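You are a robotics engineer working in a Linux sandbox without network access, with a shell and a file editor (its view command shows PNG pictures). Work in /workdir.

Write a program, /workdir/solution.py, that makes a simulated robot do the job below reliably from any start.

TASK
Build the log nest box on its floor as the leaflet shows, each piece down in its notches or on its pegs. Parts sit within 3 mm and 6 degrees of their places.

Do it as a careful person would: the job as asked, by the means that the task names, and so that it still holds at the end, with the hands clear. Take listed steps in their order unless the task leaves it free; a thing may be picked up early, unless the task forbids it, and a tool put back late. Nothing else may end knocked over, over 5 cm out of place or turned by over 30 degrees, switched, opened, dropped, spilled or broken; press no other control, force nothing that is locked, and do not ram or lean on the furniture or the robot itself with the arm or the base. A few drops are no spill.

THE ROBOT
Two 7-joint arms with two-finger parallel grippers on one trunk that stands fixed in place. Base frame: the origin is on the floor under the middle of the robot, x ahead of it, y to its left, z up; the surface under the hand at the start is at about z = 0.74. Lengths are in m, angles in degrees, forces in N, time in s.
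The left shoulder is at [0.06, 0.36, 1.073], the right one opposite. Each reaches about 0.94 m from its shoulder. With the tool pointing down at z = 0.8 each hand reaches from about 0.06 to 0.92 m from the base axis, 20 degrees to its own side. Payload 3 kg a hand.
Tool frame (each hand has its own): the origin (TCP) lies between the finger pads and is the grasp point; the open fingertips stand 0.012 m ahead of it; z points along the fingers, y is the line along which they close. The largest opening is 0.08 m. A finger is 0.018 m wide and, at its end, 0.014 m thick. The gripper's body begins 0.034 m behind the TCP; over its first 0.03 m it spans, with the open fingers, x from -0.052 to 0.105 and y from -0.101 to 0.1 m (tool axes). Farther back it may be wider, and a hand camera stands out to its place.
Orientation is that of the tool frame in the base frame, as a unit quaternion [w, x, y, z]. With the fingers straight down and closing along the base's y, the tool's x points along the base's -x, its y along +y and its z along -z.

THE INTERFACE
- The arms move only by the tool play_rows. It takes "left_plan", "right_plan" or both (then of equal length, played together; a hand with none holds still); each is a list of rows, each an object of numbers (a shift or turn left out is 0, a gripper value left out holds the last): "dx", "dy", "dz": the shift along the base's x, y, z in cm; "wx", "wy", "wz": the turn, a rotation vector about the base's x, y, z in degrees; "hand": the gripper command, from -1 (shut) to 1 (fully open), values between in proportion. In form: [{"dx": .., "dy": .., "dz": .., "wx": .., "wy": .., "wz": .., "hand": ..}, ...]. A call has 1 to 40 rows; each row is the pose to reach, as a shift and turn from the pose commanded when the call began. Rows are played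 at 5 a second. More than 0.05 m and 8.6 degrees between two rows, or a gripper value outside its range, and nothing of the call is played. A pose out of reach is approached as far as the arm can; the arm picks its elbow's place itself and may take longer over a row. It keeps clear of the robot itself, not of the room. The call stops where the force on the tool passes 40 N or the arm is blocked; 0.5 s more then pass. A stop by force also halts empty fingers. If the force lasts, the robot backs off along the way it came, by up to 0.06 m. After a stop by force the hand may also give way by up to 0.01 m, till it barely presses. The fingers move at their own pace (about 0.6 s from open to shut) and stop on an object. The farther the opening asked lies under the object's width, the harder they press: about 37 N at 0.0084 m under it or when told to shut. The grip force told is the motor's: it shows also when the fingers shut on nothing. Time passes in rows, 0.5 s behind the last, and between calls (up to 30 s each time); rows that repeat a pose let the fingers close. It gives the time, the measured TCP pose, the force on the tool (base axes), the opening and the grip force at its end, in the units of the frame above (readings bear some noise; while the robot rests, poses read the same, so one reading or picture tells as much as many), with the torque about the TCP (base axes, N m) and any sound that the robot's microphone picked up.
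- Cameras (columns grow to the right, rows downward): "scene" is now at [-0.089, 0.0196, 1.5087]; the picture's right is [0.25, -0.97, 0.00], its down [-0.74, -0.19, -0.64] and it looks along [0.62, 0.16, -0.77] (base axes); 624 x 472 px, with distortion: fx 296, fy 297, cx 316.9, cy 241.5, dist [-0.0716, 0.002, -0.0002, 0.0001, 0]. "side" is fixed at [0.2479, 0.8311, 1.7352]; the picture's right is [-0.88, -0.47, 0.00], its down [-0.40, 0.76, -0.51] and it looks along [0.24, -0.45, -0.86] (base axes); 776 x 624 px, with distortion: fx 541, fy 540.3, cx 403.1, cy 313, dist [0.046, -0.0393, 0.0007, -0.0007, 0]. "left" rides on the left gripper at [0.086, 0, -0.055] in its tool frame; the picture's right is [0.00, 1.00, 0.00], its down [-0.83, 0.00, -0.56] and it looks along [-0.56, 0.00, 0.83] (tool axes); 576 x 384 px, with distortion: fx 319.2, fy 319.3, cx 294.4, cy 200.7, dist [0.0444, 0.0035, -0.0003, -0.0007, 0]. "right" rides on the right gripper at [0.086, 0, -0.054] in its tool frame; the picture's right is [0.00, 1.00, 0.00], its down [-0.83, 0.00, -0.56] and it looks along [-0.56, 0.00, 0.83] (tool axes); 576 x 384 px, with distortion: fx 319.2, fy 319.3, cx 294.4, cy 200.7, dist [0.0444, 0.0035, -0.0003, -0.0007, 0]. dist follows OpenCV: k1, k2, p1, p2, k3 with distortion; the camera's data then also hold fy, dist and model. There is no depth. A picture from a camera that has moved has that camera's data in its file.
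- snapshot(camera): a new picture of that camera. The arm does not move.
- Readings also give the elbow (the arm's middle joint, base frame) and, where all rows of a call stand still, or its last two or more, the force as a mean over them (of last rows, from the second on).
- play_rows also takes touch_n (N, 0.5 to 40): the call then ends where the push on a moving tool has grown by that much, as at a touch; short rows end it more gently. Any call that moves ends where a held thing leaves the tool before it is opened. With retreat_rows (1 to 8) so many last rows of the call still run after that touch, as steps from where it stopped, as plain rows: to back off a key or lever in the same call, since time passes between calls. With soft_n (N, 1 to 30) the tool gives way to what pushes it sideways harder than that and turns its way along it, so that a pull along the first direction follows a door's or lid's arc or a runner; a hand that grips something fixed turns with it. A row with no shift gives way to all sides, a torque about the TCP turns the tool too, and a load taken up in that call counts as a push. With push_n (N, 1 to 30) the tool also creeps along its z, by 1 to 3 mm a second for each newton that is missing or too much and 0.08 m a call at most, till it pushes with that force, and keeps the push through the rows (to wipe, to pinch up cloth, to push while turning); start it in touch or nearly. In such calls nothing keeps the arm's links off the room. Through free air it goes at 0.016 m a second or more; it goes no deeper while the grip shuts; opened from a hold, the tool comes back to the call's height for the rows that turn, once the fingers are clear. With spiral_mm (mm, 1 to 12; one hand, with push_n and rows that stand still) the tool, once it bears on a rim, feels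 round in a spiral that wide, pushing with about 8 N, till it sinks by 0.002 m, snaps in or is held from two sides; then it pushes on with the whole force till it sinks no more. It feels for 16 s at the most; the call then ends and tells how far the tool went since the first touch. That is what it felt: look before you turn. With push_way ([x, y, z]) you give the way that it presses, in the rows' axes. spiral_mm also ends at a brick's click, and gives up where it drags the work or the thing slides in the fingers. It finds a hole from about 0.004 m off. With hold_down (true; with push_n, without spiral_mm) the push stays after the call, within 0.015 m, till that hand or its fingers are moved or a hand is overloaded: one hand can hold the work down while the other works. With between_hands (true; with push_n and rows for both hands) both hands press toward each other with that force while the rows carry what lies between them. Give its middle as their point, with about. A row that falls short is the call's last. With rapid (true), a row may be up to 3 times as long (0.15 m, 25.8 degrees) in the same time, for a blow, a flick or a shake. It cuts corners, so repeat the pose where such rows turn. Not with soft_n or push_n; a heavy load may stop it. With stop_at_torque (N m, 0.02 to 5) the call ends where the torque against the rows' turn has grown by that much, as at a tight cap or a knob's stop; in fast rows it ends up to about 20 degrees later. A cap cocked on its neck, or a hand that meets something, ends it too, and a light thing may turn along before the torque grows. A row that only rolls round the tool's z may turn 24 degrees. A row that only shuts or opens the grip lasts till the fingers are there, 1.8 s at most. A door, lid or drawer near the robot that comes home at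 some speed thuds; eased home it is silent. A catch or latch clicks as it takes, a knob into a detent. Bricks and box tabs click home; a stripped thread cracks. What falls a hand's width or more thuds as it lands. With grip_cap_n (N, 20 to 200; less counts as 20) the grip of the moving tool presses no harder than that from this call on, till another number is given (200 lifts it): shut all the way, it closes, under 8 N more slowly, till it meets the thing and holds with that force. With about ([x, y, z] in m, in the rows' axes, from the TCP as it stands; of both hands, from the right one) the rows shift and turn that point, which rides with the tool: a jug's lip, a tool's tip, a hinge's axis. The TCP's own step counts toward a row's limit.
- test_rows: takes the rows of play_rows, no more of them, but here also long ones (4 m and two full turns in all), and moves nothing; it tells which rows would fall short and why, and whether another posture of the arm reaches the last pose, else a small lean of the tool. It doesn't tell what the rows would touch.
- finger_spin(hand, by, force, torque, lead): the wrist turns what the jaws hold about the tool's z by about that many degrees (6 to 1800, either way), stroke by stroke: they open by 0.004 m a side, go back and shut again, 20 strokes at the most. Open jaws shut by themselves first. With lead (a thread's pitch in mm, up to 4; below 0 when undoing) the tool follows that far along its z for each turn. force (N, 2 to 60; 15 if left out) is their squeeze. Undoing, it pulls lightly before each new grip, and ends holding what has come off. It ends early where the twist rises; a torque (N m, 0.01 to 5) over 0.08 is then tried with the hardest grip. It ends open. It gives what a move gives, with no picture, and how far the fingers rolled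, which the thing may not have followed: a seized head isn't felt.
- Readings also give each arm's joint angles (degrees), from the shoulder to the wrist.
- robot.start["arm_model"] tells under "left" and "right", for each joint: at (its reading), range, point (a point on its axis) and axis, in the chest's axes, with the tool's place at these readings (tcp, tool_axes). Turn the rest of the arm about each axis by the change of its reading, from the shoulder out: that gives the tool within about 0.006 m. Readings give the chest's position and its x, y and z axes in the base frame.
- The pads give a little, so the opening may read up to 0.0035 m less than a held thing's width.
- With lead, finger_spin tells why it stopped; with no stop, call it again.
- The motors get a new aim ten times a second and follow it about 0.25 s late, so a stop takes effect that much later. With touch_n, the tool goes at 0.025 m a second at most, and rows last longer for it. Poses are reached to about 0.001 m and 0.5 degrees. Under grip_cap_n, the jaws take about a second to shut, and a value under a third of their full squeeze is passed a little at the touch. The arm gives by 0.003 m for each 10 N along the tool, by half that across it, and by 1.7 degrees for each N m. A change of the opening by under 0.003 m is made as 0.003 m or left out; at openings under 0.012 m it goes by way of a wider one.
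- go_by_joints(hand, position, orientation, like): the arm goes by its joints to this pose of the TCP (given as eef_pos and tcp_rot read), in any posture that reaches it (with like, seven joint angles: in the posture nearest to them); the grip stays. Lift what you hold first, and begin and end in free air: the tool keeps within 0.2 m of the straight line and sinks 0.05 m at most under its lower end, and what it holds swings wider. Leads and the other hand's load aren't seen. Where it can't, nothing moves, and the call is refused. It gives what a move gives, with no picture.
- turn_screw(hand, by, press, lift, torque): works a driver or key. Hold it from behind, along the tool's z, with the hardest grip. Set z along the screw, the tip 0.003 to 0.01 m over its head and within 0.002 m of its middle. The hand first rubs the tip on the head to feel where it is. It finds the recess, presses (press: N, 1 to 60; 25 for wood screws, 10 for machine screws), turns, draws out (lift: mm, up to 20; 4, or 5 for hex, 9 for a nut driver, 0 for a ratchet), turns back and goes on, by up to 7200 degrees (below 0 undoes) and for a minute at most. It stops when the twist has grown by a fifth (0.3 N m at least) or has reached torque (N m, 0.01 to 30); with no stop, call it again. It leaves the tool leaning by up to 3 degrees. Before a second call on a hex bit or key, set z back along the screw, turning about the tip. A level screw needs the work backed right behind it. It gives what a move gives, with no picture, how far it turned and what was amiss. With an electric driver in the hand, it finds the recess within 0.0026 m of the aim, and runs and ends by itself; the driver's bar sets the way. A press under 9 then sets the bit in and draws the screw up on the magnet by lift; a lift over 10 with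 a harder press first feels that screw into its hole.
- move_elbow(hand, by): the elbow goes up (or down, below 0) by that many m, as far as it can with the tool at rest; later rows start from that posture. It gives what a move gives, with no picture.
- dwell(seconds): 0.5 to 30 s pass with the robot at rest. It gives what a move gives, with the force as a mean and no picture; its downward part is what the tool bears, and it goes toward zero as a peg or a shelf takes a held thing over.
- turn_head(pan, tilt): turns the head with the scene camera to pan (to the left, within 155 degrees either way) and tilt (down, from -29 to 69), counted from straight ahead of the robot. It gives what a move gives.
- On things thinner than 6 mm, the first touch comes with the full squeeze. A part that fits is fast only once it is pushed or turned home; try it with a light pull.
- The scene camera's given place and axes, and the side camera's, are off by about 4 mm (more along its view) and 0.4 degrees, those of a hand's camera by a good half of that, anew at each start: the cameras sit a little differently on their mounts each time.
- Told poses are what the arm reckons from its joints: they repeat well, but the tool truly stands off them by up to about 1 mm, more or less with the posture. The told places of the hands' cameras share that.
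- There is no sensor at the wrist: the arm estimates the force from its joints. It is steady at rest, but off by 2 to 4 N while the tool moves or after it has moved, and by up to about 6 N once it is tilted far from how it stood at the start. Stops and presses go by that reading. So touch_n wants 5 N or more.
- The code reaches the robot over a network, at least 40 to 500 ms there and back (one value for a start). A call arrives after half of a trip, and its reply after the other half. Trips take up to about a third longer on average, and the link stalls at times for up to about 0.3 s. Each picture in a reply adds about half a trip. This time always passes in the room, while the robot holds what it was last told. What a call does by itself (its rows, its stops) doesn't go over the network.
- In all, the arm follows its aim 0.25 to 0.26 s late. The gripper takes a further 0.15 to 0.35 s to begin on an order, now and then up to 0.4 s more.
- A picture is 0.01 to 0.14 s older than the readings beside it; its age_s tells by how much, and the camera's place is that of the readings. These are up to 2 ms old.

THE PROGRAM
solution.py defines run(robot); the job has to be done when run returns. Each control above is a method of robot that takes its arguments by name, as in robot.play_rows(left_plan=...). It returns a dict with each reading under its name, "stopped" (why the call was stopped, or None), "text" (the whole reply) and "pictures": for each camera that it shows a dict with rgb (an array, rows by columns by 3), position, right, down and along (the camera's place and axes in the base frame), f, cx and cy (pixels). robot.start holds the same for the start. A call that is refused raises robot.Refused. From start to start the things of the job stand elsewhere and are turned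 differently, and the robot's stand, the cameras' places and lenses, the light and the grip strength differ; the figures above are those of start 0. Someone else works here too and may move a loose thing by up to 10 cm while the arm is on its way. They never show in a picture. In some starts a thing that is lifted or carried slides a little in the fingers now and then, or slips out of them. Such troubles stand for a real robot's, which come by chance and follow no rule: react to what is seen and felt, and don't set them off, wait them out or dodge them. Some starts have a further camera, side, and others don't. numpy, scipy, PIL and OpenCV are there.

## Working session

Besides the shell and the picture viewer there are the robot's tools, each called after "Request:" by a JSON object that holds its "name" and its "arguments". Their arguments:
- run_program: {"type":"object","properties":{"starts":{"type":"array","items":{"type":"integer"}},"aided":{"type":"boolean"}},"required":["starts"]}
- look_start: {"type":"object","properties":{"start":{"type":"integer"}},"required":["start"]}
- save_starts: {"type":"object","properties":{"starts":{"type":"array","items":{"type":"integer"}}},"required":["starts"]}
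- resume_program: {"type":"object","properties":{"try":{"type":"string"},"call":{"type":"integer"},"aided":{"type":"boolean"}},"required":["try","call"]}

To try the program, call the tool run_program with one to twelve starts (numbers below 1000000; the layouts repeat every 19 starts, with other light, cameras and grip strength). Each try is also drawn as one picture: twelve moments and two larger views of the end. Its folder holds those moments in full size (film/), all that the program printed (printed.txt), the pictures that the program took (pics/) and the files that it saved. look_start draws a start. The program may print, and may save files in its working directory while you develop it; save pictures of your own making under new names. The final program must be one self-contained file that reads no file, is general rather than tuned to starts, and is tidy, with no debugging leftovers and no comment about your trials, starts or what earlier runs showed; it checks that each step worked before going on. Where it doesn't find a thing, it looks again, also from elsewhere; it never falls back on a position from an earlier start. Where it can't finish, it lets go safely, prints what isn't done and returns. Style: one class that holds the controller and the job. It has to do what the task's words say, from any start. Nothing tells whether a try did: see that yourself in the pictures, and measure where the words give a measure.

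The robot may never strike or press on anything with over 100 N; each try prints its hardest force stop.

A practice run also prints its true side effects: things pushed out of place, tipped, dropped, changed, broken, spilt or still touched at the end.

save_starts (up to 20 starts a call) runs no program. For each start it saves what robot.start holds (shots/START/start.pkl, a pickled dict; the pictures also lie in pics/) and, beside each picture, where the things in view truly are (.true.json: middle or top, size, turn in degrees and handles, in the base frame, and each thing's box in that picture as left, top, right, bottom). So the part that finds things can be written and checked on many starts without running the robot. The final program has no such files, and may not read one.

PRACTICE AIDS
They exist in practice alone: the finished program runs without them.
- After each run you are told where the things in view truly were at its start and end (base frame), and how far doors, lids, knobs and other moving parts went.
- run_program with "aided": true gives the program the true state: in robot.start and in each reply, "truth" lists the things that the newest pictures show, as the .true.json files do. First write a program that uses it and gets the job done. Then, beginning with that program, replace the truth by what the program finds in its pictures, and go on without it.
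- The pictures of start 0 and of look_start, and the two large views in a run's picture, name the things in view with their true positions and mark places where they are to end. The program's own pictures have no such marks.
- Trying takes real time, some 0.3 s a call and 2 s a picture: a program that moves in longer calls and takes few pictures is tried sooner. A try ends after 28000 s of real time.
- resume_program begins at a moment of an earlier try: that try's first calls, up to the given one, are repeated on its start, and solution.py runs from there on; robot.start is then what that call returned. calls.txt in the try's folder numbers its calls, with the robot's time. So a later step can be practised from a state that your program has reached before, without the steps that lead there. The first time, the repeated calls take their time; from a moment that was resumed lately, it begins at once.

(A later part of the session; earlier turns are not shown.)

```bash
        T=job.lookout(h,*LOOKOUTS[0]); job.readings[h+'_eef_pos']=T[:3,3]; job.readings[h+'_tcp_rot']=np.roll(Rotation.from_matrix(T[:3,:3]).as_quat(),1)
    job.park=park; park('left'); park('right')
def surveyed(s):
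    f=f'/tmp/sw{s}.pkl'; job=NestBoxBuilder(Fake(s))
    if not os.path.exists(f):
        d=[d for d in (f'runs/{r}_start{s}' for r in('007','010','011','009','014','015')) if len(glob.glob(d+'/pics/*.png'))>16][0]
        views=[loadview(f) for f in sorted(glob.glob(d+'/pics/*.png')) if '000_' not in f][:14]
        for v in views: v.colours=colours(v)
        job.overview=lambda:views; job.close_views=lambda *a:[]; t=time.time()
        job.survey()
        pickle.dump(([(p.kind,p.pose) for p in job.scene()],job.ground),open(f,'wb'))
        print('likeness',np.sort([p.likeness for p in job.loose])[:4].round(2),'%.0fs'%(time.time()-t))
    P,job.ground=pickle.load(open(f,'rb')); P=[make_part(*p) for p in P]; job.house,job.loose,job.fixtures=P[:1],P[1:-1],P[-1:]
    fakepark(job)
    return job
def simulate(job,limit=40,stop=None):
    out=[]
    while len(job.house)<=len(STEPS) and len(out)<limit:
        try: plan=job.plan_next()
        except RuntimeError as e: out.append('FAIL %s'%e); break
        p=plan.part; e=Rotation.from_matrix((plan.grip@DOWN)[:3,:3]).as_euler('XYZ',degrees=True); a=plan.act.__name__
        out.append('%s%s %s c%.1f o%d%s'%('' if a=='build_in' else a.upper()+'(%.2f,%.2f) '%tuple(plan.goal[:2,3]),plan.hand[0],p.kind[:5],plan.cost,plan.opening,' r%dp%d'%(round(e[0]),round(e[1])) if abs(e).max()>1 else ''))
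        if a=='build_in':
            job.loose=without(job.loose,p); job.house=job.house_at(job.house[0].pose,len(job.house))
            if stop and stop(job): break
        elif a=='shove': p.pose=plan.outcome; out[-1]+=' roll'*plan.rolls
        elif a=='hand_over':
            o=other_than(plan.hand); T=plan.goal@SECOND_GRIP; job.readings[o+'_eef_pos']=T[:3,3]; job.readings[o+'_tcp_rot']=np.roll(Rotation.from_matrix(T[:3,:3]).as_quat(),1)
            job.loose=without(job.loose,p); job.held=changed(plan,hand=o,grip=SECOND_GRIP,seat=SECOND_GRIP,width=22)
            def set_down(q): p.pose=q.goal; job.loose.append(p); job.held=None; out.append('put %.2f %.2f c%.1f'%(*q.goal[:2,3],q.cost)); job.park(o)
            job.set_down=set_down
            try: job.put_away()
            except RuntimeError as e: out.append('FAIL %s'%e); break
            del job.set_down
        else: p.pose=plan.goal
    return out
if __name__=='__main__':
  for s in map(int,sys.argv[1:]):
    job=surveyed(s); print('==',s,dict(Counter(p.kind for p in job.loose))); t0=time.time()
    print('; '.join(simulate(job)),'| t %.0f'%(time.time()-t0),flush=True)
EOF
export OMP_NUM_THREADS=1 OPENBLAS_NUM_THREADS=1; (python3 dev/t4.py 0 7 11 13 > /tmp/a.txt 2>&1 & python3 dev/t4.py 5 14 18 3 > /tmp/b.txt 2>&1; wait); cat /tmp/a.txt /tmp/b.txt
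```

```text
likeness [0.85 0.85 0.85 0.85] 23s
== 0 {'ridge': 1, 'gable': 2, 'short log': 6, 'long log': 8, 'chimney': 1, 'roof': 2}
l long  c7.4 o32; l long  c7.2 o38; r short c6.9 o38; l short c7.0 o38; FETCH(0.77,0.62) l roof c3.5 o30; l long  c7.7 o38; l long  c8.3 o29; l short c7.1 o38; l short c7.3 o38; l long  c8.3 o32; l long  c6.9 o38; r short c9.7 o38; r short c12.7 o38 r0p-12; l long  c8.4 o38; l long  c8.7 o38 r0p-12; r gable c6.3 o38; l gable c6.4 o38; l ridge c6.4 o38; l roof c6.5 o30; l roof c6.7 o30; r chimn c8.5 o36 | t 32
likeness [0.78 0.79 0.79 0.81] 20s
== 7 {'roof': 2, 'gable': 2, 'chimney': 1, 'long log': 8, 'short log': 6, 'ridge': 1}
l long  c7.7 o38; l long  c9.4 o38 r0p12; l short c6.1 o38; l short c7.1 o32; l long  c8.6 o32; l long  c9.1 o38 r0p12; l short c6.5 o38; l short c7.3 o38; l long  c9.0 o38; l long  c10.3 o38 r0p22; r short c7.4 o38; r short c7.6 o38; l long  c10.9 o38 r0p-22; FETCH(0.60,0.43) l long  c14.0 o38; l long  c9.2 o38; l gable c5.9 o38; r gable c6.7 o38; r ridge c6.4 o38; l roof c5.4 o30; l roof c13.3 o30 r0p32; l chimn c6.5 o36 | t 33
Traceback (most recent call last):
  File "/workdir/dev/t4.py", line 46, in <module>
    job=surveyed(s); print('==',s,dict(Counter(p.kind for p in job.loose))); t0=time.time()
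  File "/workdir/dev/t4.py", line 13, in surveyed
    d=[d for d in (f'runs/{r}_start{s}' for r in('007','010','011','009','014','015')) if len(glob.glob(d+'/pics/*.png'))>16][0]
      ~~~~~~~~~~~~~~~~~~~~~~~~~~~~~~~~~~~~~~~~~~~~~~~~~~~~~~~~~~~~~~~~~~~~~~~~~~~~~~~~~~~~~~~~~~~~~~~~~~~~~~~~~~~~~~~~~~~~~~~^^^
IndexError: list index out of range
likeness [0.85 0.87 0.87 0.87] 23s
== 5 {'long log': 8, 'short log': 6, 'roof': 2, 'gable': 2, 'ridge': 1, 'chimney': 1}
l long  c7.1 o38; l long  c7.8 o32; r short c7.6 o38; r short c7.6 o32; l long  c7.4 o32; l long  c7.5 o32; l short c7.9 o32; r short c6.7 o38; l long  c7.0 o38; l long  c7.6 o38; l short c8.1 o38; r short c9.2 o38; l long  c7.4 o38; FETCH(0.82,0.31) l long  c24.5 o29 r20p0; l long  c7.4 o38; r gable c6.3 o38; r gable c6.2 o38; r ridge c6.6 o38; l roof c5.9 o30; l roof c7.0 o30; l chimn c6.5 o36 | t 33
Traceback (most recent call last):
  File "/workdir/dev/t4.py", line 46, in <module>
    job=surveyed(s); print('==',s,dict(Counter(p.kind for p in job.loose))); t0=time.time()
  File "/workdir/dev/t4.py", line 13, in surveyed
    d=[d for d in (f'runs/{r}_start{s}' for r in('007','010','011','009','014','015')) if len(glob.glob(d+'/pics/*.png'))>16][0]
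      ~~~~~~~~~~~~~~~~~~~~~~~~~~~~~~~~~~~~~~~~~~~~~~~~~~~~~~~~~~~~~~~~~~~~~~~~~~~~~~~~~~~~~~~~~~~~~~~~~~~~~~~~~~~~~~~~~~~~~~~^^^
IndexError: list index out of range
```

```bash
cd /workdir && ls && wc -l src/*.py && cat src/a_shapes.py
```

```text
alltrue.txt
dev
exp
pics
runs
shots
solution.py
src
src_old1
start0
v
  255 src/a_shapes.py
  399 src/b_vision.py
  110 src/c_arm.py
  203 src/d_job.py
  489 src/e_job.py
   75 src/z_dev.py
 1531 total
"""Builds the log nest box of the leaflet with two arms and their hand cameras.

Poses are 4 x 4 matrices in the base frame, in metres; shapes are drawn in millimetres.
"""
from collections import Counter
from functools import cache
from itertools import chain, islice, product
from types import SimpleNamespace as Record

import cv2
import numpy as np
from numpy.linalg import inv, norm
from scipy.ndimage import gaussian_filter1d
from scipy.spatial import ConvexHull
from scipy.spatial.transform import Rotation

MM = 1e-3
TABLE = 0.74
HANDS = ("left", "right")


def changed(record, **fields):
    return Record(**{**vars(record), **fields})


def cheapest(records, count=None):
    return sorted(records, key=lambda record: record.cost)[:count]


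def other_than(hand):
    return HANDS[hand == "left"]


# ---------------------------------------------------------------- poses

def frame(x=0.0, y=0.0, z=0.0, yaw=0.0, pitch=0.0, roll=0.0):
    pose = np.eye(4)
    pose[:3, :3] = Rotation.from_euler("ZYX", [yaw, pitch, roll], degrees=True).as_matrix()
    pose[:3, 3] = x, y, z
    return pose


def twist(motion):
    """The pose made of a shift and a rotation vector."""
    pose = frame(*motion[:3])
    pose[:3, :3] = Rotation.from_rotvec(motion[3:]).as_matrix()
    return pose


def untwist(pose):
    return np.r_[pose[:3, 3], Rotation.from_matrix(pose[:3, :3]).as_rotvec()]


def apply(pose, points):
    return points @ pose[:3, :3].T + pose[:3, 3]


def apart(a, b):
    """Distance and angle (degrees) between two poses."""
    motion = untwist(inv(a) @ b)
    return norm(motion[:3]), np.degrees(norm(motion[3:]))


def spread(x, y, z, roll, pitch, yaw):
    """How far a pose may be off along and about its own axes, from mm and degrees."""
    return np.r_[np.multiply([x, y, z], MM), np.radians([roll, pitch, yaw])]


# ---------------------------------------------------------------- shapes

def box(x0, x1, y0, y1, z0, z1):
    return np.array([[[x0, y0, z], [x1, y0, z], [x1, y1, z], [x0, y1, z]] for z in (z0, z1)], float)


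def lathe(*profile):
    angle = np.linspace(0, 2 * np.pi, 20, endpoint=False)
    return np.array([np.c_[r * np.cos(angle), r * np.sin(angle), 0 * angle + z] for r, z in profile])


def prism(section, half_depth):
    """An outline in x and z, drawn out along y."""
    return np.array([[(x, y, z) for x, z in section] for y in (-half_depth, half_depth)], float)


def peg(height):
    return lathe((3.75, 0), (3.75, height - 1.3), (2.5, height))


def log_body(length, notch, half=False):
    """Rings of a notched log along x, and the convex solids that fill it."""
    z = np.array([0, 3, 5.5, 7.5, 9, 10, 10.6, 10.9, 11])
    y = (11 ** 3 - z ** 3) ** (1 / 3)
    y, z = np.r_[y, -y[-2::-1]], np.r_[z, z[-2::-1]]
    if not half:
        y, z = np.r_[y, -y[1:-1]], np.r_[z, -z[1:-1]]
    cut = np.clip(z, -5.5, 5.5)
    flare, flat = abs(z - cut) * 2 / 5.5, 0 * z
    end = [(notch - 11.35 - flare, y, z), (notch - 11.35 + flat, y, cut), (notch + 11.35 + flat, y, cut),
           (notch + 11.35 + flare, y, z), (length / 2 - 1.5 + flat, y, z), (length / 2 + flat, 0.86 * y, 0.86 * z)]
    end = np.transpose(end, (0, 2, 1))
    rings = np.concatenate([end[::-1] * [-1, 1, 1], end])
    coarse = rings[:, ::2]
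    return rings, [coarse[[0, 2]], coarse[[3, 8]], coarse[[5, 6]], coarse[[9, 11]]]


def edge_samples(rings, step):
    """Points on the edges of a lofted body: place, direction and the normals of the two faces."""
    after = np.roll(rings, -1, axis=1)
    caps = [np.broadcast_to(np.cross(a, b).sum(0), rings[:1].shape)
            for a, b in ((after[0], rings[0]), (rings[-1], after[-1]))]
    faces = np.concatenate([caps[0], np.cross(after[:-1] - rings[1:], after[1:] - rings[:-1]), caps[1]])
    faces *= np.sign(caps[1][0, 0] @ (rings[-1] - rings[0]).mean(0))
    faces /= norm(faces, axis=2, keepdims=True) + 1e-9
    pairs = ((rings, rings[:-1]), (after, rings[1:]), (faces[:-1], faces[1:-1]),
             (faces[1:], np.roll(faces[1:-1], 1, axis=1)))
    start, end, one, other = (np.vstack([a.reshape(-1, 3), b.reshape(-1, 3)]) for a, b in pairs)
    length = norm(end - start, axis=1)
    real = (length > 1e-3) & (norm(one, axis=1) * norm(other, axis=1) > 0.5) & ((one * other).sum(1) < 0.99999)
    count = np.ceil(length / step).astype(int) * real
    i = np.repeat(np.arange(len(count)), count)
    share = (np.arange(len(i)) - (count.cumsum() - count)[i] + 0.5) / count[i]
    along = (end - start)[i]
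    return (start[i] + along * share[:, None]) * MM, along / count[i, None] * MM, one[i], other[i]


def make_shape(bodies, solids, step=2.5):
    """Edge samples for fitting, convex solids for hiding, and a cloud of surface points for clearances."""
    points, pieces, one, other = map(np.vstack, zip(*(edge_samples(rings, step) for rings in bodies)))
    low, high = points.min(0), points.max(0)
    hulls = [ConvexHull(s.reshape(-1, 3) * MM) for s in (box(*np.c_[low, high].ravel() / MM), *solids)]
    planes = [np.unique(hull.equations.round(7), axis=0) for hull in hulls]
    blend = np.array([(i, j, 30 - i - j) for i in range(31) for j in range(31 - i)]) / 30
    skin = np.vstack([points] + [(blend @ hull.points[hull.simplices]).reshape(-1, 3) for hull in hulls[1:]])
    _, sparse = np.unique(np.round(skin / (2.2 * step * MM)) @ [1e6, 1e3, 1], return_index=True)
    return Record(points=points, pieces=pieces, normals=(one, other), sharp=(one * other).sum(1) < 0.8,
                  low=low, high=high, bounds=planes[0], solids=planes[1:], cloud=skin[sparse])


def make_shapes():
    long, long_solids = log_body(188, 66)
    short, short_solids = log_body(152, 48)
    spike = peg(14) + [0, 0, 11]

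    board = box(-105, 105, -85, 85, 0, 20)
    sill, sill_solids = log_body(152, 48, half=True)
    sills = [[s[..., [1, 0, 2]] + [x, 0, 20] for x in (-66, 66)] for s in (sill, *sill_solids)]

    side = [(34.4, 0), (36.65, 5.5), (59.35, 5.5), (61.6, 0), (76, 0), (76, 12.7), (13.3, 61.6), (12.2, 61.6), (11.4, 56)]
    gable = prism(side + [(-x, z) for x, z in side[::-1]], 11)
    slope, pin = gable[:, [1, 2, 5, 6, 8]], apply(frame(52.7, 0, 30.8, pitch=38), peg(12.3))
    pins = [pin, pin * [-1, 1, 1]]

    panel = [box(-98, 98, -50, 50, 0, 6), box(-45, 45, -7, 7, 6, 19.5)]
    holes = [lathe((4.9, 0), (4.9, 6)) + [x, 0, 0] for x in (-66, 66)]
    chimney = lathe((10, 0), (10, 34), (12.5, 34.1), (12.5, 36), (0.3, 43.5))
    stand = prism([(0, 0), (125, 270), (250, 0)], 210)
    return {
        "floor": make_shape([board, *sills[0]], [board, *sum(sills[1:], [])]),
        "long log": make_shape([long], long_solids),
        "short log": make_shape([short], short_solids),
        "ridge": make_shape([long, spike], [*long_solids, spike]),
        "gable": make_shape([gable, *pins], [gable[:, [0, 8, 9, 17]], slope, slope * [-1, 1, 1], *pins]),
        "roof": make_shape(panel + holes, panel),
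        "chimney": make_shape([chimney], [chimney[:2], chimney[2:]], step=1.5),
        "leaflet": make_shape([stand], [stand], step=5),
    }


SHAPES = make_shapes()
LOGS = ("long log", "short log", "ridge")
UPRIGHT = frame()


def make_part(kind, pose):
    return Record(kind=kind, shape=SHAPES[kind], pose=pose)


@cache
def lies(kind):
    """The ways in which a part can lie on the table."""
    if kind == "chimney":
        return [UPRIGHT, frame(pitch=86), frame(pitch=-86)]
    return [UPRIGHT, frame(roll=90), frame(roll=-90)] if kind in (*LOGS, "gable") else [UPRIGHT]


def lie_of(part):
    return max(lies(part.kind), key=lambda lie: lie[2, :3] @ part.pose[2, :3])


def level(part):
    """The part's frame without its lie, so that z points up."""
    return part.pose @ inv(lie_of(part))


def heading(pose):
    return np.degrees(np.arctan2(pose[1, 0], pose[0, 0]))


def resting(kind, x, y, yaw, lie=UPRIGHT):
    """The pose of a part that lies on the table."""
    return frame(x, y, TABLE - (SHAPES[kind].points @ lie[2, :3]).min(), yaw) @ lie


def settled(part):
    """The pose that the part would have if it lay flat on the table where it is."""
    return resting(part.kind, *part.pose[:2, 3], heading(level(part)), lie_of(part))


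def askew(part):
    """Whether the part leans or lies on something else."""
    return norm(apply(part.pose - settled(part), part.shape.cloud), axis=1).mean() > 2.5 * MM


def cloud_of(parts):
    return np.vstack([np.zeros((0, 3))] + [apply(part.pose, part.shape.cloud) for part in parts])


def without(parts, *left_out):
    return [part for part in parts if all(part is not other for other in left_out)]


def distance(part, other):
    return norm((part.pose - other.pose)[:2, 3])


def core_of(shape):
    """Points a little way under a shape's surface."""
    return 0.8 * shape.cloud + 0.2 * shape.cloud.mean(0)


def clashes(part, others):
    """Whether a good share of the part lies within the others."""
    core = apply(part.pose, core_of(part.shape)[::3])
    inside = np.zeros(len(core), bool)
    for other in others:
        for solid in other.shape.solids if distance(part, other) < 0.4 else ():
            inside |= (apply(inv(other.pose), core) @ solid[:, :3].T + solid[:, 3] < 0).all(1)
    return inside.mean() > 0.15


def leaflet_steps():
    """The pieces in the leaflet's order, each with its place in the floor's frame."""
    steps = []
    for course in range(7):
        z = (31 + 11 * course) * MM
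        for side in (-1, 1):
            steps.append(("short log", frame(side * 66 * MM, 0, z, 90)) if course % 2 else
                         ("long log", frame(0, side * 48 * MM, z)))
    steps += [("gable", frame(side * 66 * MM, 0, 97 * MM, 90)) for side in (-1, 1)]
    steps += [("ridge", frame(z=158.5 * MM))]
    steps += [("roof", frame(0, side * 52.7 * MM, 127.8 * MM, roll=-side * 38)) for side in (-1, 1)]
    return steps + [("chimney", frame(z=169.5 * MM))]


STEPS = leaflet_steps()
```

```bash
cd /workdir && cat src/b_vision.py
```

```text
# ---------------------------------------------------------------- fitting shapes to pictures

def make_view(picture, hand, tool, width):
    """A hand camera's picture with its lens, its told place and the pixels that the fingers leave free."""
    told = np.eye(4)
    told[:3] = np.transpose([picture[key] for key in ("right", "down", "along", "position")])
    told = twist(untwist(told))
    view = Record(hand=hand, told=told, pose=told, rgb=np.asarray(picture["rgb"]),
                  focal=np.array([picture["f"], picture.get("fy", picture["f"])]),
                  centre=np.array([picture["cx"], picture["cy"]]), dist=picture.get("dist", np.zeros(5)))
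    view.light = (view.rgb / np.float32(255)) ** 1.5
    view.free = np.ones(view.rgb.shape[:2], np.uint8)
    gap = width / MM / 2
    for side, (thick, top, tip) in product((-1, 1), ((17, -8, 13), (32, -36, -8))):
        finger = box(-11, 11, side * (gap - 1), side * (gap + thick), top, tip).reshape(-1, 3) * MM
        corners = project(view, apply(tool, finger)).astype(np.int32)
        cv2.fillConvexPoly(view.free, cv2.convexHull(corners), 0)
    return view


def shrunk(view):
    """The view at half its size, for things so near that their edges are soft."""
    light = cv2.resize(cv2.GaussianBlur(view.light, (0, 0), 0.5), None, fx=0.5, fy=0.5, interpolation=cv2.INTER_AREA)
    return changed(view, light=light, free=view.free[::2, ::2], focal=view.focal / 2, centre=view.centre / 2 - 0.25)


def project(view, points):
    """Pixels of points; what lies behind the camera or far aside lands outside the picture."""
    local = apply(inv(view.pose), points)
    x, y = (np.clip(local[..., i] / np.maximum(local[..., 2], 1e-6), -1.5, 1.5) for i in (0, 1))
    k1, k2, p1, p2, k3 = view.dist
    r = x * x + y * y
    gain = 1 + r * (k1 + r * (k2 + r * k3))
    bent = [x * gain + 2 * p1 * x * y + p2 * (r + 2 * x * x), y * gain + 2 * p2 * x * y + p1 * (r + 2 * y * y)]
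    return np.stack(bent, -1) * view.focal + view.centre


def sample(image, pixels, outside=None):
    mode = cv2.BORDER_REPLICATE if outside is None else cv2.BORDER_CONSTANT
    return cv2.remap(image, pixels.astype(np.float32), None, cv2.INTER_LINEAR, borderMode=mode, borderValue=outside)


def pierces(planes, eye, points):
    """Whether the lines from the eye to the points pass through a convex solid."""
    near, far = (p @ planes[:, :3].T + planes[:, 3] + 0.2 * MM for p in (points, eye))
    with np.errstate(divide="ignore", invalid="ignore"):
        cross = near / (near - far)
    enter = np.where(near > 0, np.where(far <= 0, cross, np.inf), 0).max(1)
    leave = np.where(far > 0, np.where(near <= 0, cross, -np.inf), 1).min(1)
    return enter < leave


def in_sight(view, points, scene):
    """Indices of the points that lie in the picture, hidden by neither a finger nor a part of the scene."""
    pixels = project(view, points)
    i = np.flatnonzero(((pixels > 4) & (pixels < np.subtract(view.free.shape[::-1], 5))).all(1))
    i = i[view.free[pixels[i, 1].astype(int), pixels[i, 0].astype(int)] > 0]
    for part in scene:
        into = inv(part.pose)
        eye, local = apply(into, view.pose[:3, 3]), apply(into, points[i])
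        near = np.flatnonzero(pierces(part.shape.bounds, eye, local))
        if len(near):
            i = np.delete(i, near[np.any([pierces(s, eye, local[near]) for s in part.shape.solids], 0)])
    return i


def outline(view, part, scene):
    """Indices of the part's edge samples that should show as edges in the picture."""
    shape = part.shape
    sight = apply(inv(part.pose), view.pose[:3, 3]) - shape.points
    one, other = ((normals * sight).sum(1) > 0 for normals in shape.normals)
    i = np.flatnonzero((one != other) | (one & shape.sharp))
    return i[in_sight(view, apply(part.pose, shape.points[i]), [part] + [p for p in scene if p is not part])]


def find_edges(view, points, pieces, radius):
    """Looks across each projected edge piece for the picture's edge."""
    pixels = project(view, points)
    along = project(view, points + pieces / 2) - project(view, points - pieces / 2)
    length = norm(along, axis=1) + 1e-9
    along /= length[:, None]
    across = along[:, ::-1] * [1, -1]
    steps = np.arange(-radius - 2, radius + 2.1, 0.5)
    lines = pixels[:, None] + across[:, None] * steps[:, None]
    profile = sum(sample(view.light, lines + k * along[:, None]) for k in (-1, 0, 1)) / 3
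    slope = 2 * norm(gaussian_filter1d(profile, 1.4, axis=1, order=1), axis=2)
    peaks = (slope >= np.roll(slope, 1, 1)) & (slope > np.roll(slope, -1, 1)) & (abs(steps) <= radius)
    best = np.clip((peaks * slope * np.exp(-(steps / radius) ** 2)).argmax(1), 1, len(steps) - 2)
    row = np.arange(len(points))
    before, peak, after = (slope[row, best + k] for k in (-1, 0, 1))
    offset = steps[best] + 0.25 * np.clip((before - after) / np.minimum(before - 2 * peak + after, -1e-9), -1, 1)
    contrast = peak / (profile[row, best].mean(1) + 0.08) * peaks.any(1)
    gradient = np.stack([((project(view, points + d) - pixels) * across).sum(1) for d in np.eye(3) * 1e-5], 1) / 1e-5
    return Record(offset=offset, strength=np.clip((contrast - 0.03) / 0.12, 0, 1),
                  share=np.minimum(length / 4, 1), gradient=gradient)


def leverage(pose, points, gradient):
    """How the edge offsets change when the points move with a twist of that pose."""
    local = gradient @ pose[:3, :3]
    return np.c_[local, np.cross(apply(inv(pose), points), local)]


def fit(views, bodies, scene, radii, mounts=None):
    """Moves bodies till their edges lie on those in the pictures, searching within ever smaller radii (pixels).

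    A body is a list of parts that move as one, with the spread of its first part's pose.
    Given the cameras' mounts, it corrects these too.
    """
    spreads = [s for _, s in bodies]
    moved = np.zeros((len(bodies), 6))
    if mounts:
        spreads += [spread(3, 3, 3, 0.3, 0.3, 0.3)] * len(HANDS) + [spread(0.3, 0.3, 0.3, 0.03, 0.03, 0.03)] * len(views)
        moved = np.vstack([moved, [untwist(mounts[hand]) for hand in HANDS], np.zeros((len(views), 6))])
    trust = 1 / np.concatenate(spreads) ** 2
    for turn, radius in enumerate(radii):
        if turn % 3 == 0:
            shown = [[[(part, outline(view, part, scene)) for part in parts] for parts, _ in bodies] for view in views]
        blocks = []
        for (v, view), (b, (parts, _)) in product(enumerate(views), enumerate(bodies)):
            points = np.vstack([apply(p.pose, p.shape.points[i]) for p, i in shown[v][b]])
            if len(points) < 8:
                continue
            edges = find_edges(view, points, np.vstack([p.shape.pieces[i] @ p.pose[:3, :3].T for p, i in shown[v][b]]), radius)
            slots, effect = [b], leverage(parts[0].pose, points, edges.gradient)
            if mounts:
                slots += [len(bodies) + HANDS.index(view.hand), len(bodies) + len(HANDS) + v]
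                effect = np.hstack([effect, np.tile(-leverage(view.pose, points, edges.gradient), 2)])
            blocks.append((np.add.outer(np.multiply(slots, 6), range(6)).ravel(), effect, edges))
        step = np.zeros(moved.size)
        for power in (0, 1, 1, 2, 2, 2):
            matrix, pull = np.diag(trust), -trust * moved.ravel()
            for columns, effect, edges in blocks:
                miss = (edges.offset - effect @ step[columns]) / max(0.5, radius / 4)
                weighted = effect.T * edges.strength * edges.share / (1 + miss ** 2) ** power / max(1, radius / 3) ** 2
                matrix[np.ix_(columns, columns)] += weighted @ effect
                pull[columns] += weighted @ edges.offset
            step = np.linalg.solve(matrix, pull)
        moved += step.reshape(-1, 6)
        for (parts, _), motion in zip(bodies, step.reshape(-1, 6)):
            shift = parts[0].pose @ twist(motion) @ inv(parts[0].pose)
            for part in parts:
                part.pose = shift @ part.pose
        if mounts:
            mounts.update(zip(HANDS, map(twist, moved[len(bodies):])))
            for view, drift in zip(views, moved[-len(views):]):
                view.pose = view.told @ mounts[view.hand] @ twist(drift)


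def agreement(views, part, scene, among=None):
    """The share of the part's visible edges (or of some among them) that the pictures bear out, and their amount."""
    found = total = 0.0
    for view in views:
        i = outline(view, part, scene)
        i = i if among is None else i[among[i]]
        if len(i):
            edges = find_edges(view, apply(part.pose, part.shape.points[i]), part.shape.pieces[i] @ part.pose[:3, :3].T, 2)
            found += (edges.share * edges.strength * (abs(edges.offset) < 1.3)).sum()
            total += edges.share.sum()
    return found / max(total, 1.0), total


def likeness(views, part, scene):
    """How well the pictures bear out a part: its lengthwise edges and the others count alike."""
    lengthwise = abs(part.shape.pieces[:, 0]) > 0.99 * norm(part.shape.pieces, axis=1)
    shares = [agreement(views, part, scene, among) for among in (lengthwise, ~lengthwise)]
    return np.mean([share for share, amount in shares if amount > 4] or [0])


def peg_likeness(views, pose, scene):
    """How well the pictures bear out the ridge's peg on a long log at that pose."""
    ridge = make_part("ridge", pose)
    return agreement(best_views(views, ridge), ridge, scene, ridge.shape.points[:, 2] > 12.5 * MM)[0]


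def search(views, part, wide, narrow):
    """Fits a part from its expected pose and from others strewn widely about it, and keeps the likeliest fit."""
    expected, coarse, fits = part.pose, [shrunk(view) for view in views], []
    for k, offset in enumerate(np.random.default_rng(0).normal(size=(16, 6)) * wide):
        part.pose = expected @ twist(offset * (k > 0))
        if k > 0:
            fit(coarse, [([part], wide)], [], (6, 4, 3))
        fit(views, [([part], narrow)], [], (5, 3, 2, 2))
        strangeness = norm(untwist(inv(expected) @ part.pose) / wide) ** 2
        fits.append((agreement(views, part, [])[0] - 0.015 * strangeness, part.pose))
    part.pose = max(fits, key=lambda pair: pair[0])[1]


def best_views(views, part, count=5):
    """The views that show most of a part."""
    def shown(view):
        points = cloud_of([part])[::10]
        return len(in_sight(view, points, [])) / norm(view.pose[:3, 3] - points.mean(0))
    return sorted(views, key=shown)[-count:]


def likeliest_fit(views, guesses, leeway, scene):
    """Fits each guess, and gives the one that the pictures bear out best, with its likeness."""
    best = Record(likeness=0)
    for part in guesses:
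        near = best_views(views, part)
        fit(near, [([part], leeway(part))], scene, (8, 6, 4, 3, 2))
        part.likeness = likeness(near, part, scene)
        if part.likeness > best.likeness and not clashes(part, scene):
            best = part
    return best


# ---------------------------------------------------------------- finding parts on the table

CELL = 2 * MM
GRID = np.stack(np.meshgrid(np.arange(0.12, 1.1, CELL), np.arange(-0.7, 1.08, CELL), indexing="ij"), -1)


def grid_at(height):
    return np.dstack([GRID, np.full(GRID.shape[:2], TABLE + height * MM)])


def ramp(values, zero, one):
    return np.clip((values - zero) / (one - zero), 0, 1)


def colours(view):
    """How much each pixel looks like wood, roof, chimney, paper and bare table, judged against the table's colour."""
    tone = np.log(cv2.GaussianBlur(view.rgb.astype(np.float32), (0, 0), 0.7) + 8)
    middle = project(view, grid_at(0)[70:400:4, 130:750:4])
    spots = sample(tone, middle)[sample(view.free, middle, 0) > 0]
    tone -= np.median(spots[spots[:, 1] < np.percentile(spots[:, 1], 60)], axis=0)
    bright, red, blue = tone[..., 1], tone[..., 0] - tone[..., 1], tone[..., 2] - tone[..., 1]
    return {
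        "wood": ramp(bright - 2 * blue, 0.4, 0.8) * ramp(red, -0.45, -0.3) * ramp(blue, 0.14, 0.06),
        "green": ramp(red, -0.3, -0.5) * ramp(blue, -0.3, -0.15),
        "black": ramp(blue - red, 0.15, 0.35) * ramp(bright, 0.6, 0.3) * ramp(red, -0.6, -0.45),
        "paper": cv2.morphologyEx(ramp(bright, 0.5, 0.8) * ramp(blue, -0.02, 0.08), cv2.MORPH_CLOSE, np.ones((7, 7))),
        "bare": ramp(np.hypot(red, blue), 0.22, 0.14) * ramp(bright, 0.8, 0.6),
    }


def plan_of(views, colour, height):
    """A map of that colour on the level at that height (mm), from all views, the steep ones counting most."""
    points = grid_at(height)
    total, weights = np.zeros(GRID.shape[:2], np.float32), np.full(GRID.shape[:2], 1e-6, np.float32)
    for view in views:
        pixels, sight = project(view, points), view.pose[:3, 3] - points
        weight = sample(view.free, pixels, 0) * (sight[..., 2] / norm(sight, axis=2)) ** 8
        total += weight * sample(view.colours[colour], pixels)
        weights += weight
    return total / weights


def stencil(half_length, half_width, yaw):
    """A filter that answers to a filled rectangle (mm) with an empty surround."""
    reach = int((np.hypot(half_length, half_width) + 10) * MM / CELL)
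    x, y = np.mgrid[-reach:reach + 1, -reach:reach + 1] * CELL / MM
    c, s = np.cos(np.radians(yaw)), np.sin(np.radians(yaw))
    u, v = abs(c * x + s * y) - half_length, abs(c * y - s * x) - half_width
    zones = (np.maximum(u, v) < -1, (abs(v - 6) < 3) & (u < 0), (abs(u - 6) < 3) & (v < 0))
    return sum(weight * zone / zone.sum() for weight, zone in zip((1, -0.5, -0.5), zones)).astype(np.float32)


# kind: colour, and sections as (height, half length, half width, weight)
SECTIONS = {
    "floor": ("wood", [(15, 105, 85, 1)]),
    "long log": ("wood", [(13, 94, 11, 1)]),
    "short log": ("wood", [(13, 76, 11, 1)]),
    "gable": ("wood", [(13, 76, 11, 0.5), (44, 38, 11, 0.7)]),
    "roof": ("green", [(6, 98, 50, 1)]),
    "chimney": ("black", [(13, 8, 8, 0.5), (36, 10, 10, 0.5)]),
}


def candidates(views, kinds, least):
    """Likely upright parts of these kinds, the likeliest first."""
    plans = {key: plan_of(views, *key) for key in {(SECTIONS[k][0], s[0]) for k in kinds for s in SECTIONS[k][1]}}
    found = []
    for kind in kinds:
        colour, sections = SECTIONS[kind]
        best, yaws = np.zeros(GRID.shape[:2], np.float32), np.zeros(GRID.shape[:2])
        for yaw in range(0, 180, 180 if kind == "chimney" else 4):
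            score = sum(weight * cv2.filter2D(plans[colour, height], -1, stencil(length, width, yaw))
                        for height, length, width, weight in sections)
            yaws[score > best] = yaw
            best = np.maximum(best, score)
        for i, j in np.argwhere((best > least) & (best == cv2.dilate(best, np.ones((15, 15))))):
            found.append((best[i, j], make_part(kind, resting(kind, *GRID[i, j], yaws[i, j]))))
    return [part for _, part in sorted(found, key=lambda pair: -pair[0])]


def hull_of(mask, share):
    """The convex hull of a map's larger patches."""
    rims = cv2.findContours(mask.astype(np.uint8), cv2.RETR_EXTERNAL, cv2.CHAIN_APPROX_SIMPLE)[0]
    if not rims:
        raise RuntimeError("the table or the leaflet was not seen")
    least = share * max(map(cv2.contourArea, rims))
    points = np.vstack([rim for rim in rims if cv2.contourArea(rim) >= least])
    return cv2.fillConvexPoly(np.zeros(mask.shape, np.float32), cv2.convexHull(points), 1)


def find_ground(views):
    """A map of the table's top."""
    return hull_of(cv2.morphologyEx(plan_of(views, "bare", 0), cv2.MORPH_OPEN, np.ones((25, 25))) > 0.6, 0.15)


def find_leaflet(views, ground):
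    """The leaflet on its stand, from the two near corners of its bright patch."""
    paper = GRID[hull_of(plan_of(views, "paper", 2) * ground > 0.5, 0.2) > 0]
    right, left = (paper[(paper @ [1, side * 0.6]).argmin()] for side in (1, -1))
    x, y = left - right
    return make_part("leaflet", resting("leaflet", *(left + right) / 2, np.degrees(np.arctan2(-x, y))))


def cells(points):
    """The maps' indices at these points."""
    index = np.clip(np.round((points[..., :2] - GRID[0, 0]) / CELL), 0, np.subtract(GRID.shape[:2], 1)).astype(int)
    return index[..., 0], index[..., 1]


def height_map(parts):
    """How high the parts stand over each cell of the table."""
    heights, cloud = np.zeros(GRID.shape[:2]), cloud_of(parts)
    np.maximum.at(heights, cells(cloud), cloud[:, 2] - TABLE)
    return cv2.morphologyEx(heights, cv2.MORPH_CLOSE, np.ones((5, 5)))


# ---------------------------------------------------------------- finding a part that fell, however it lies

def edge_field(view, scene):
    """Each pixel's edge as a vector at twice its angle; edges that the scene accounts for count less."""
    light = cv2.GaussianBlur(view.light, (0, 0), 0.7)
    down, right = np.gradient(light, axis=(0, 1))
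    field = np.dstack([(right ** 2 - down ** 2).sum(2), (2 * right * down).sum(2)])
    size = norm(field, axis=2) + 1e-12
    weight = view.free.astype(np.float32)
    for part in scene:
        for pixel in project(view, apply(part.pose, part.shape.points[outline(view, part, scene)])):
            cv2.circle(weight, pixel.round().astype(int), 2, 0.2, -1)
    weight *= ramp(np.sqrt(size) / (light.mean(2) + 0.08), 0.03, 0.15) / size
    return cv2.GaussianBlur(field * weight[..., None], (0, 0), 1.5)


def apply_each(poses, points):
    return points @ poses[:, :3, :3].transpose(0, 2, 1) + poses[:, None, :3, 3]


def dropped(shape, turn, spots, heights):
    """The poses in which a part, turned so, tips to rest over each of the spots."""
    points = apply(turn, shape.cloud)
    middle = points.mean(0)
    points = points[points[:, 2].argsort()] - middle
    feet = points[np.unique(np.round(points[:, :2] / (12 * MM)) @ [1e3, 1], return_index=True)[1]]
    lift = heights[cells(spots[:, None] + feet[:, :2])] - feet[:, 2]
    slope = np.zeros((len(spots), 2))
    for step in 0.25 * 0.75 ** np.arange(13):
        lever = feet[(lift - slope @ feet[:, :2].T).argmax(1), :2]
        slope += step * lever / np.maximum(norm(lever, axis=1, keepdims=True), 0.04)
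    tilts = Rotation.from_rotvec(np.arctan(slope) @ [[0, -1, 0], [1, 0, 0]]).as_matrix()
    poses = np.tile(turn, (len(spots), 1, 1))
    poses[:, :3, :3] = tilts @ turn[:3, :3]
    poses[:, :3, 3] = np.c_[spots, TABLE + (lift - slope @ feet[:, :2].T).max(1)] - tilts @ middle
    return poses


def promise(views, kind, colour, poses):
    """A quick score for many like poses of a part, from its colour and its edges."""
    shape = SHAPES[kind]
    core = core_of(shape)[:: len(shape.cloud) // 8]
    score = np.mean([sample(view.colours[colour], project(view, apply_each(poses, core)), 1) for view in views], (0, 2))
    likely = np.flatnonzero(score > 0.6)
    score *= 0.2
    for view in views if len(likely) else ():
        model = make_part(kind, poses[likely[len(likely) // 2]])
        i = outline(view, model, [])
        i = i[:: len(i) // 30 + 1]
        if len(i):
            start, end = (project(view, apply(model.pose, shape.points[i] + k * shape.pieces[i])) for k in (0, 1))
            angle = 2 * np.arctan2(*(end - start).T[::-1])
            edges = sample(view.edges, project(view, apply_each(poses[likely], shape.points[i])), 0)
            score[likely] -= (edges * np.c_[np.cos(angle), np.sin(angle)]).sum(2).mean(1) / len(views)
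    return score


def fallen_guesses(views, kind, scene, ground):
    """Likely poses of a part that lies on the table or on anything in the scene, the likeliest first."""
    colour, guesses = SECTIONS[kind][0], []
    heights = height_map(scene)
    for view in views:
        view.edges = edge_field(view, scene)
    coloured = np.max([plan_of(views, colour, height) for height in range(10, 200, 24)], axis=0) * ground > 0.6
    places = GRID[::2, ::2][coloured[::2, ::2]]
    tiles = np.round(places / 0.16) @ [1e3, 1]
    for spots in (places[tiles == tile] for tile in np.unique(tiles)):
        near = best_views(views, make_part("floor", resting("floor", *spots.mean(0), 0)))
        for lie, yaw in product(lies(kind)[: 2 if kind in LOGS else 3], range(0, 180, 5)):
            poses = dropped(SHAPES[kind], frame(yaw=yaw) @ lie, spots, heights)
            score = promise(near, kind, colour, poses)
            guesses += [(score[i], poses[i]) for i in score.argsort()[-2:]]
    return [make_part(kind, pose) for _, pose in sorted(guesses, key=lambda guess: -guess[0])[:80]]
```

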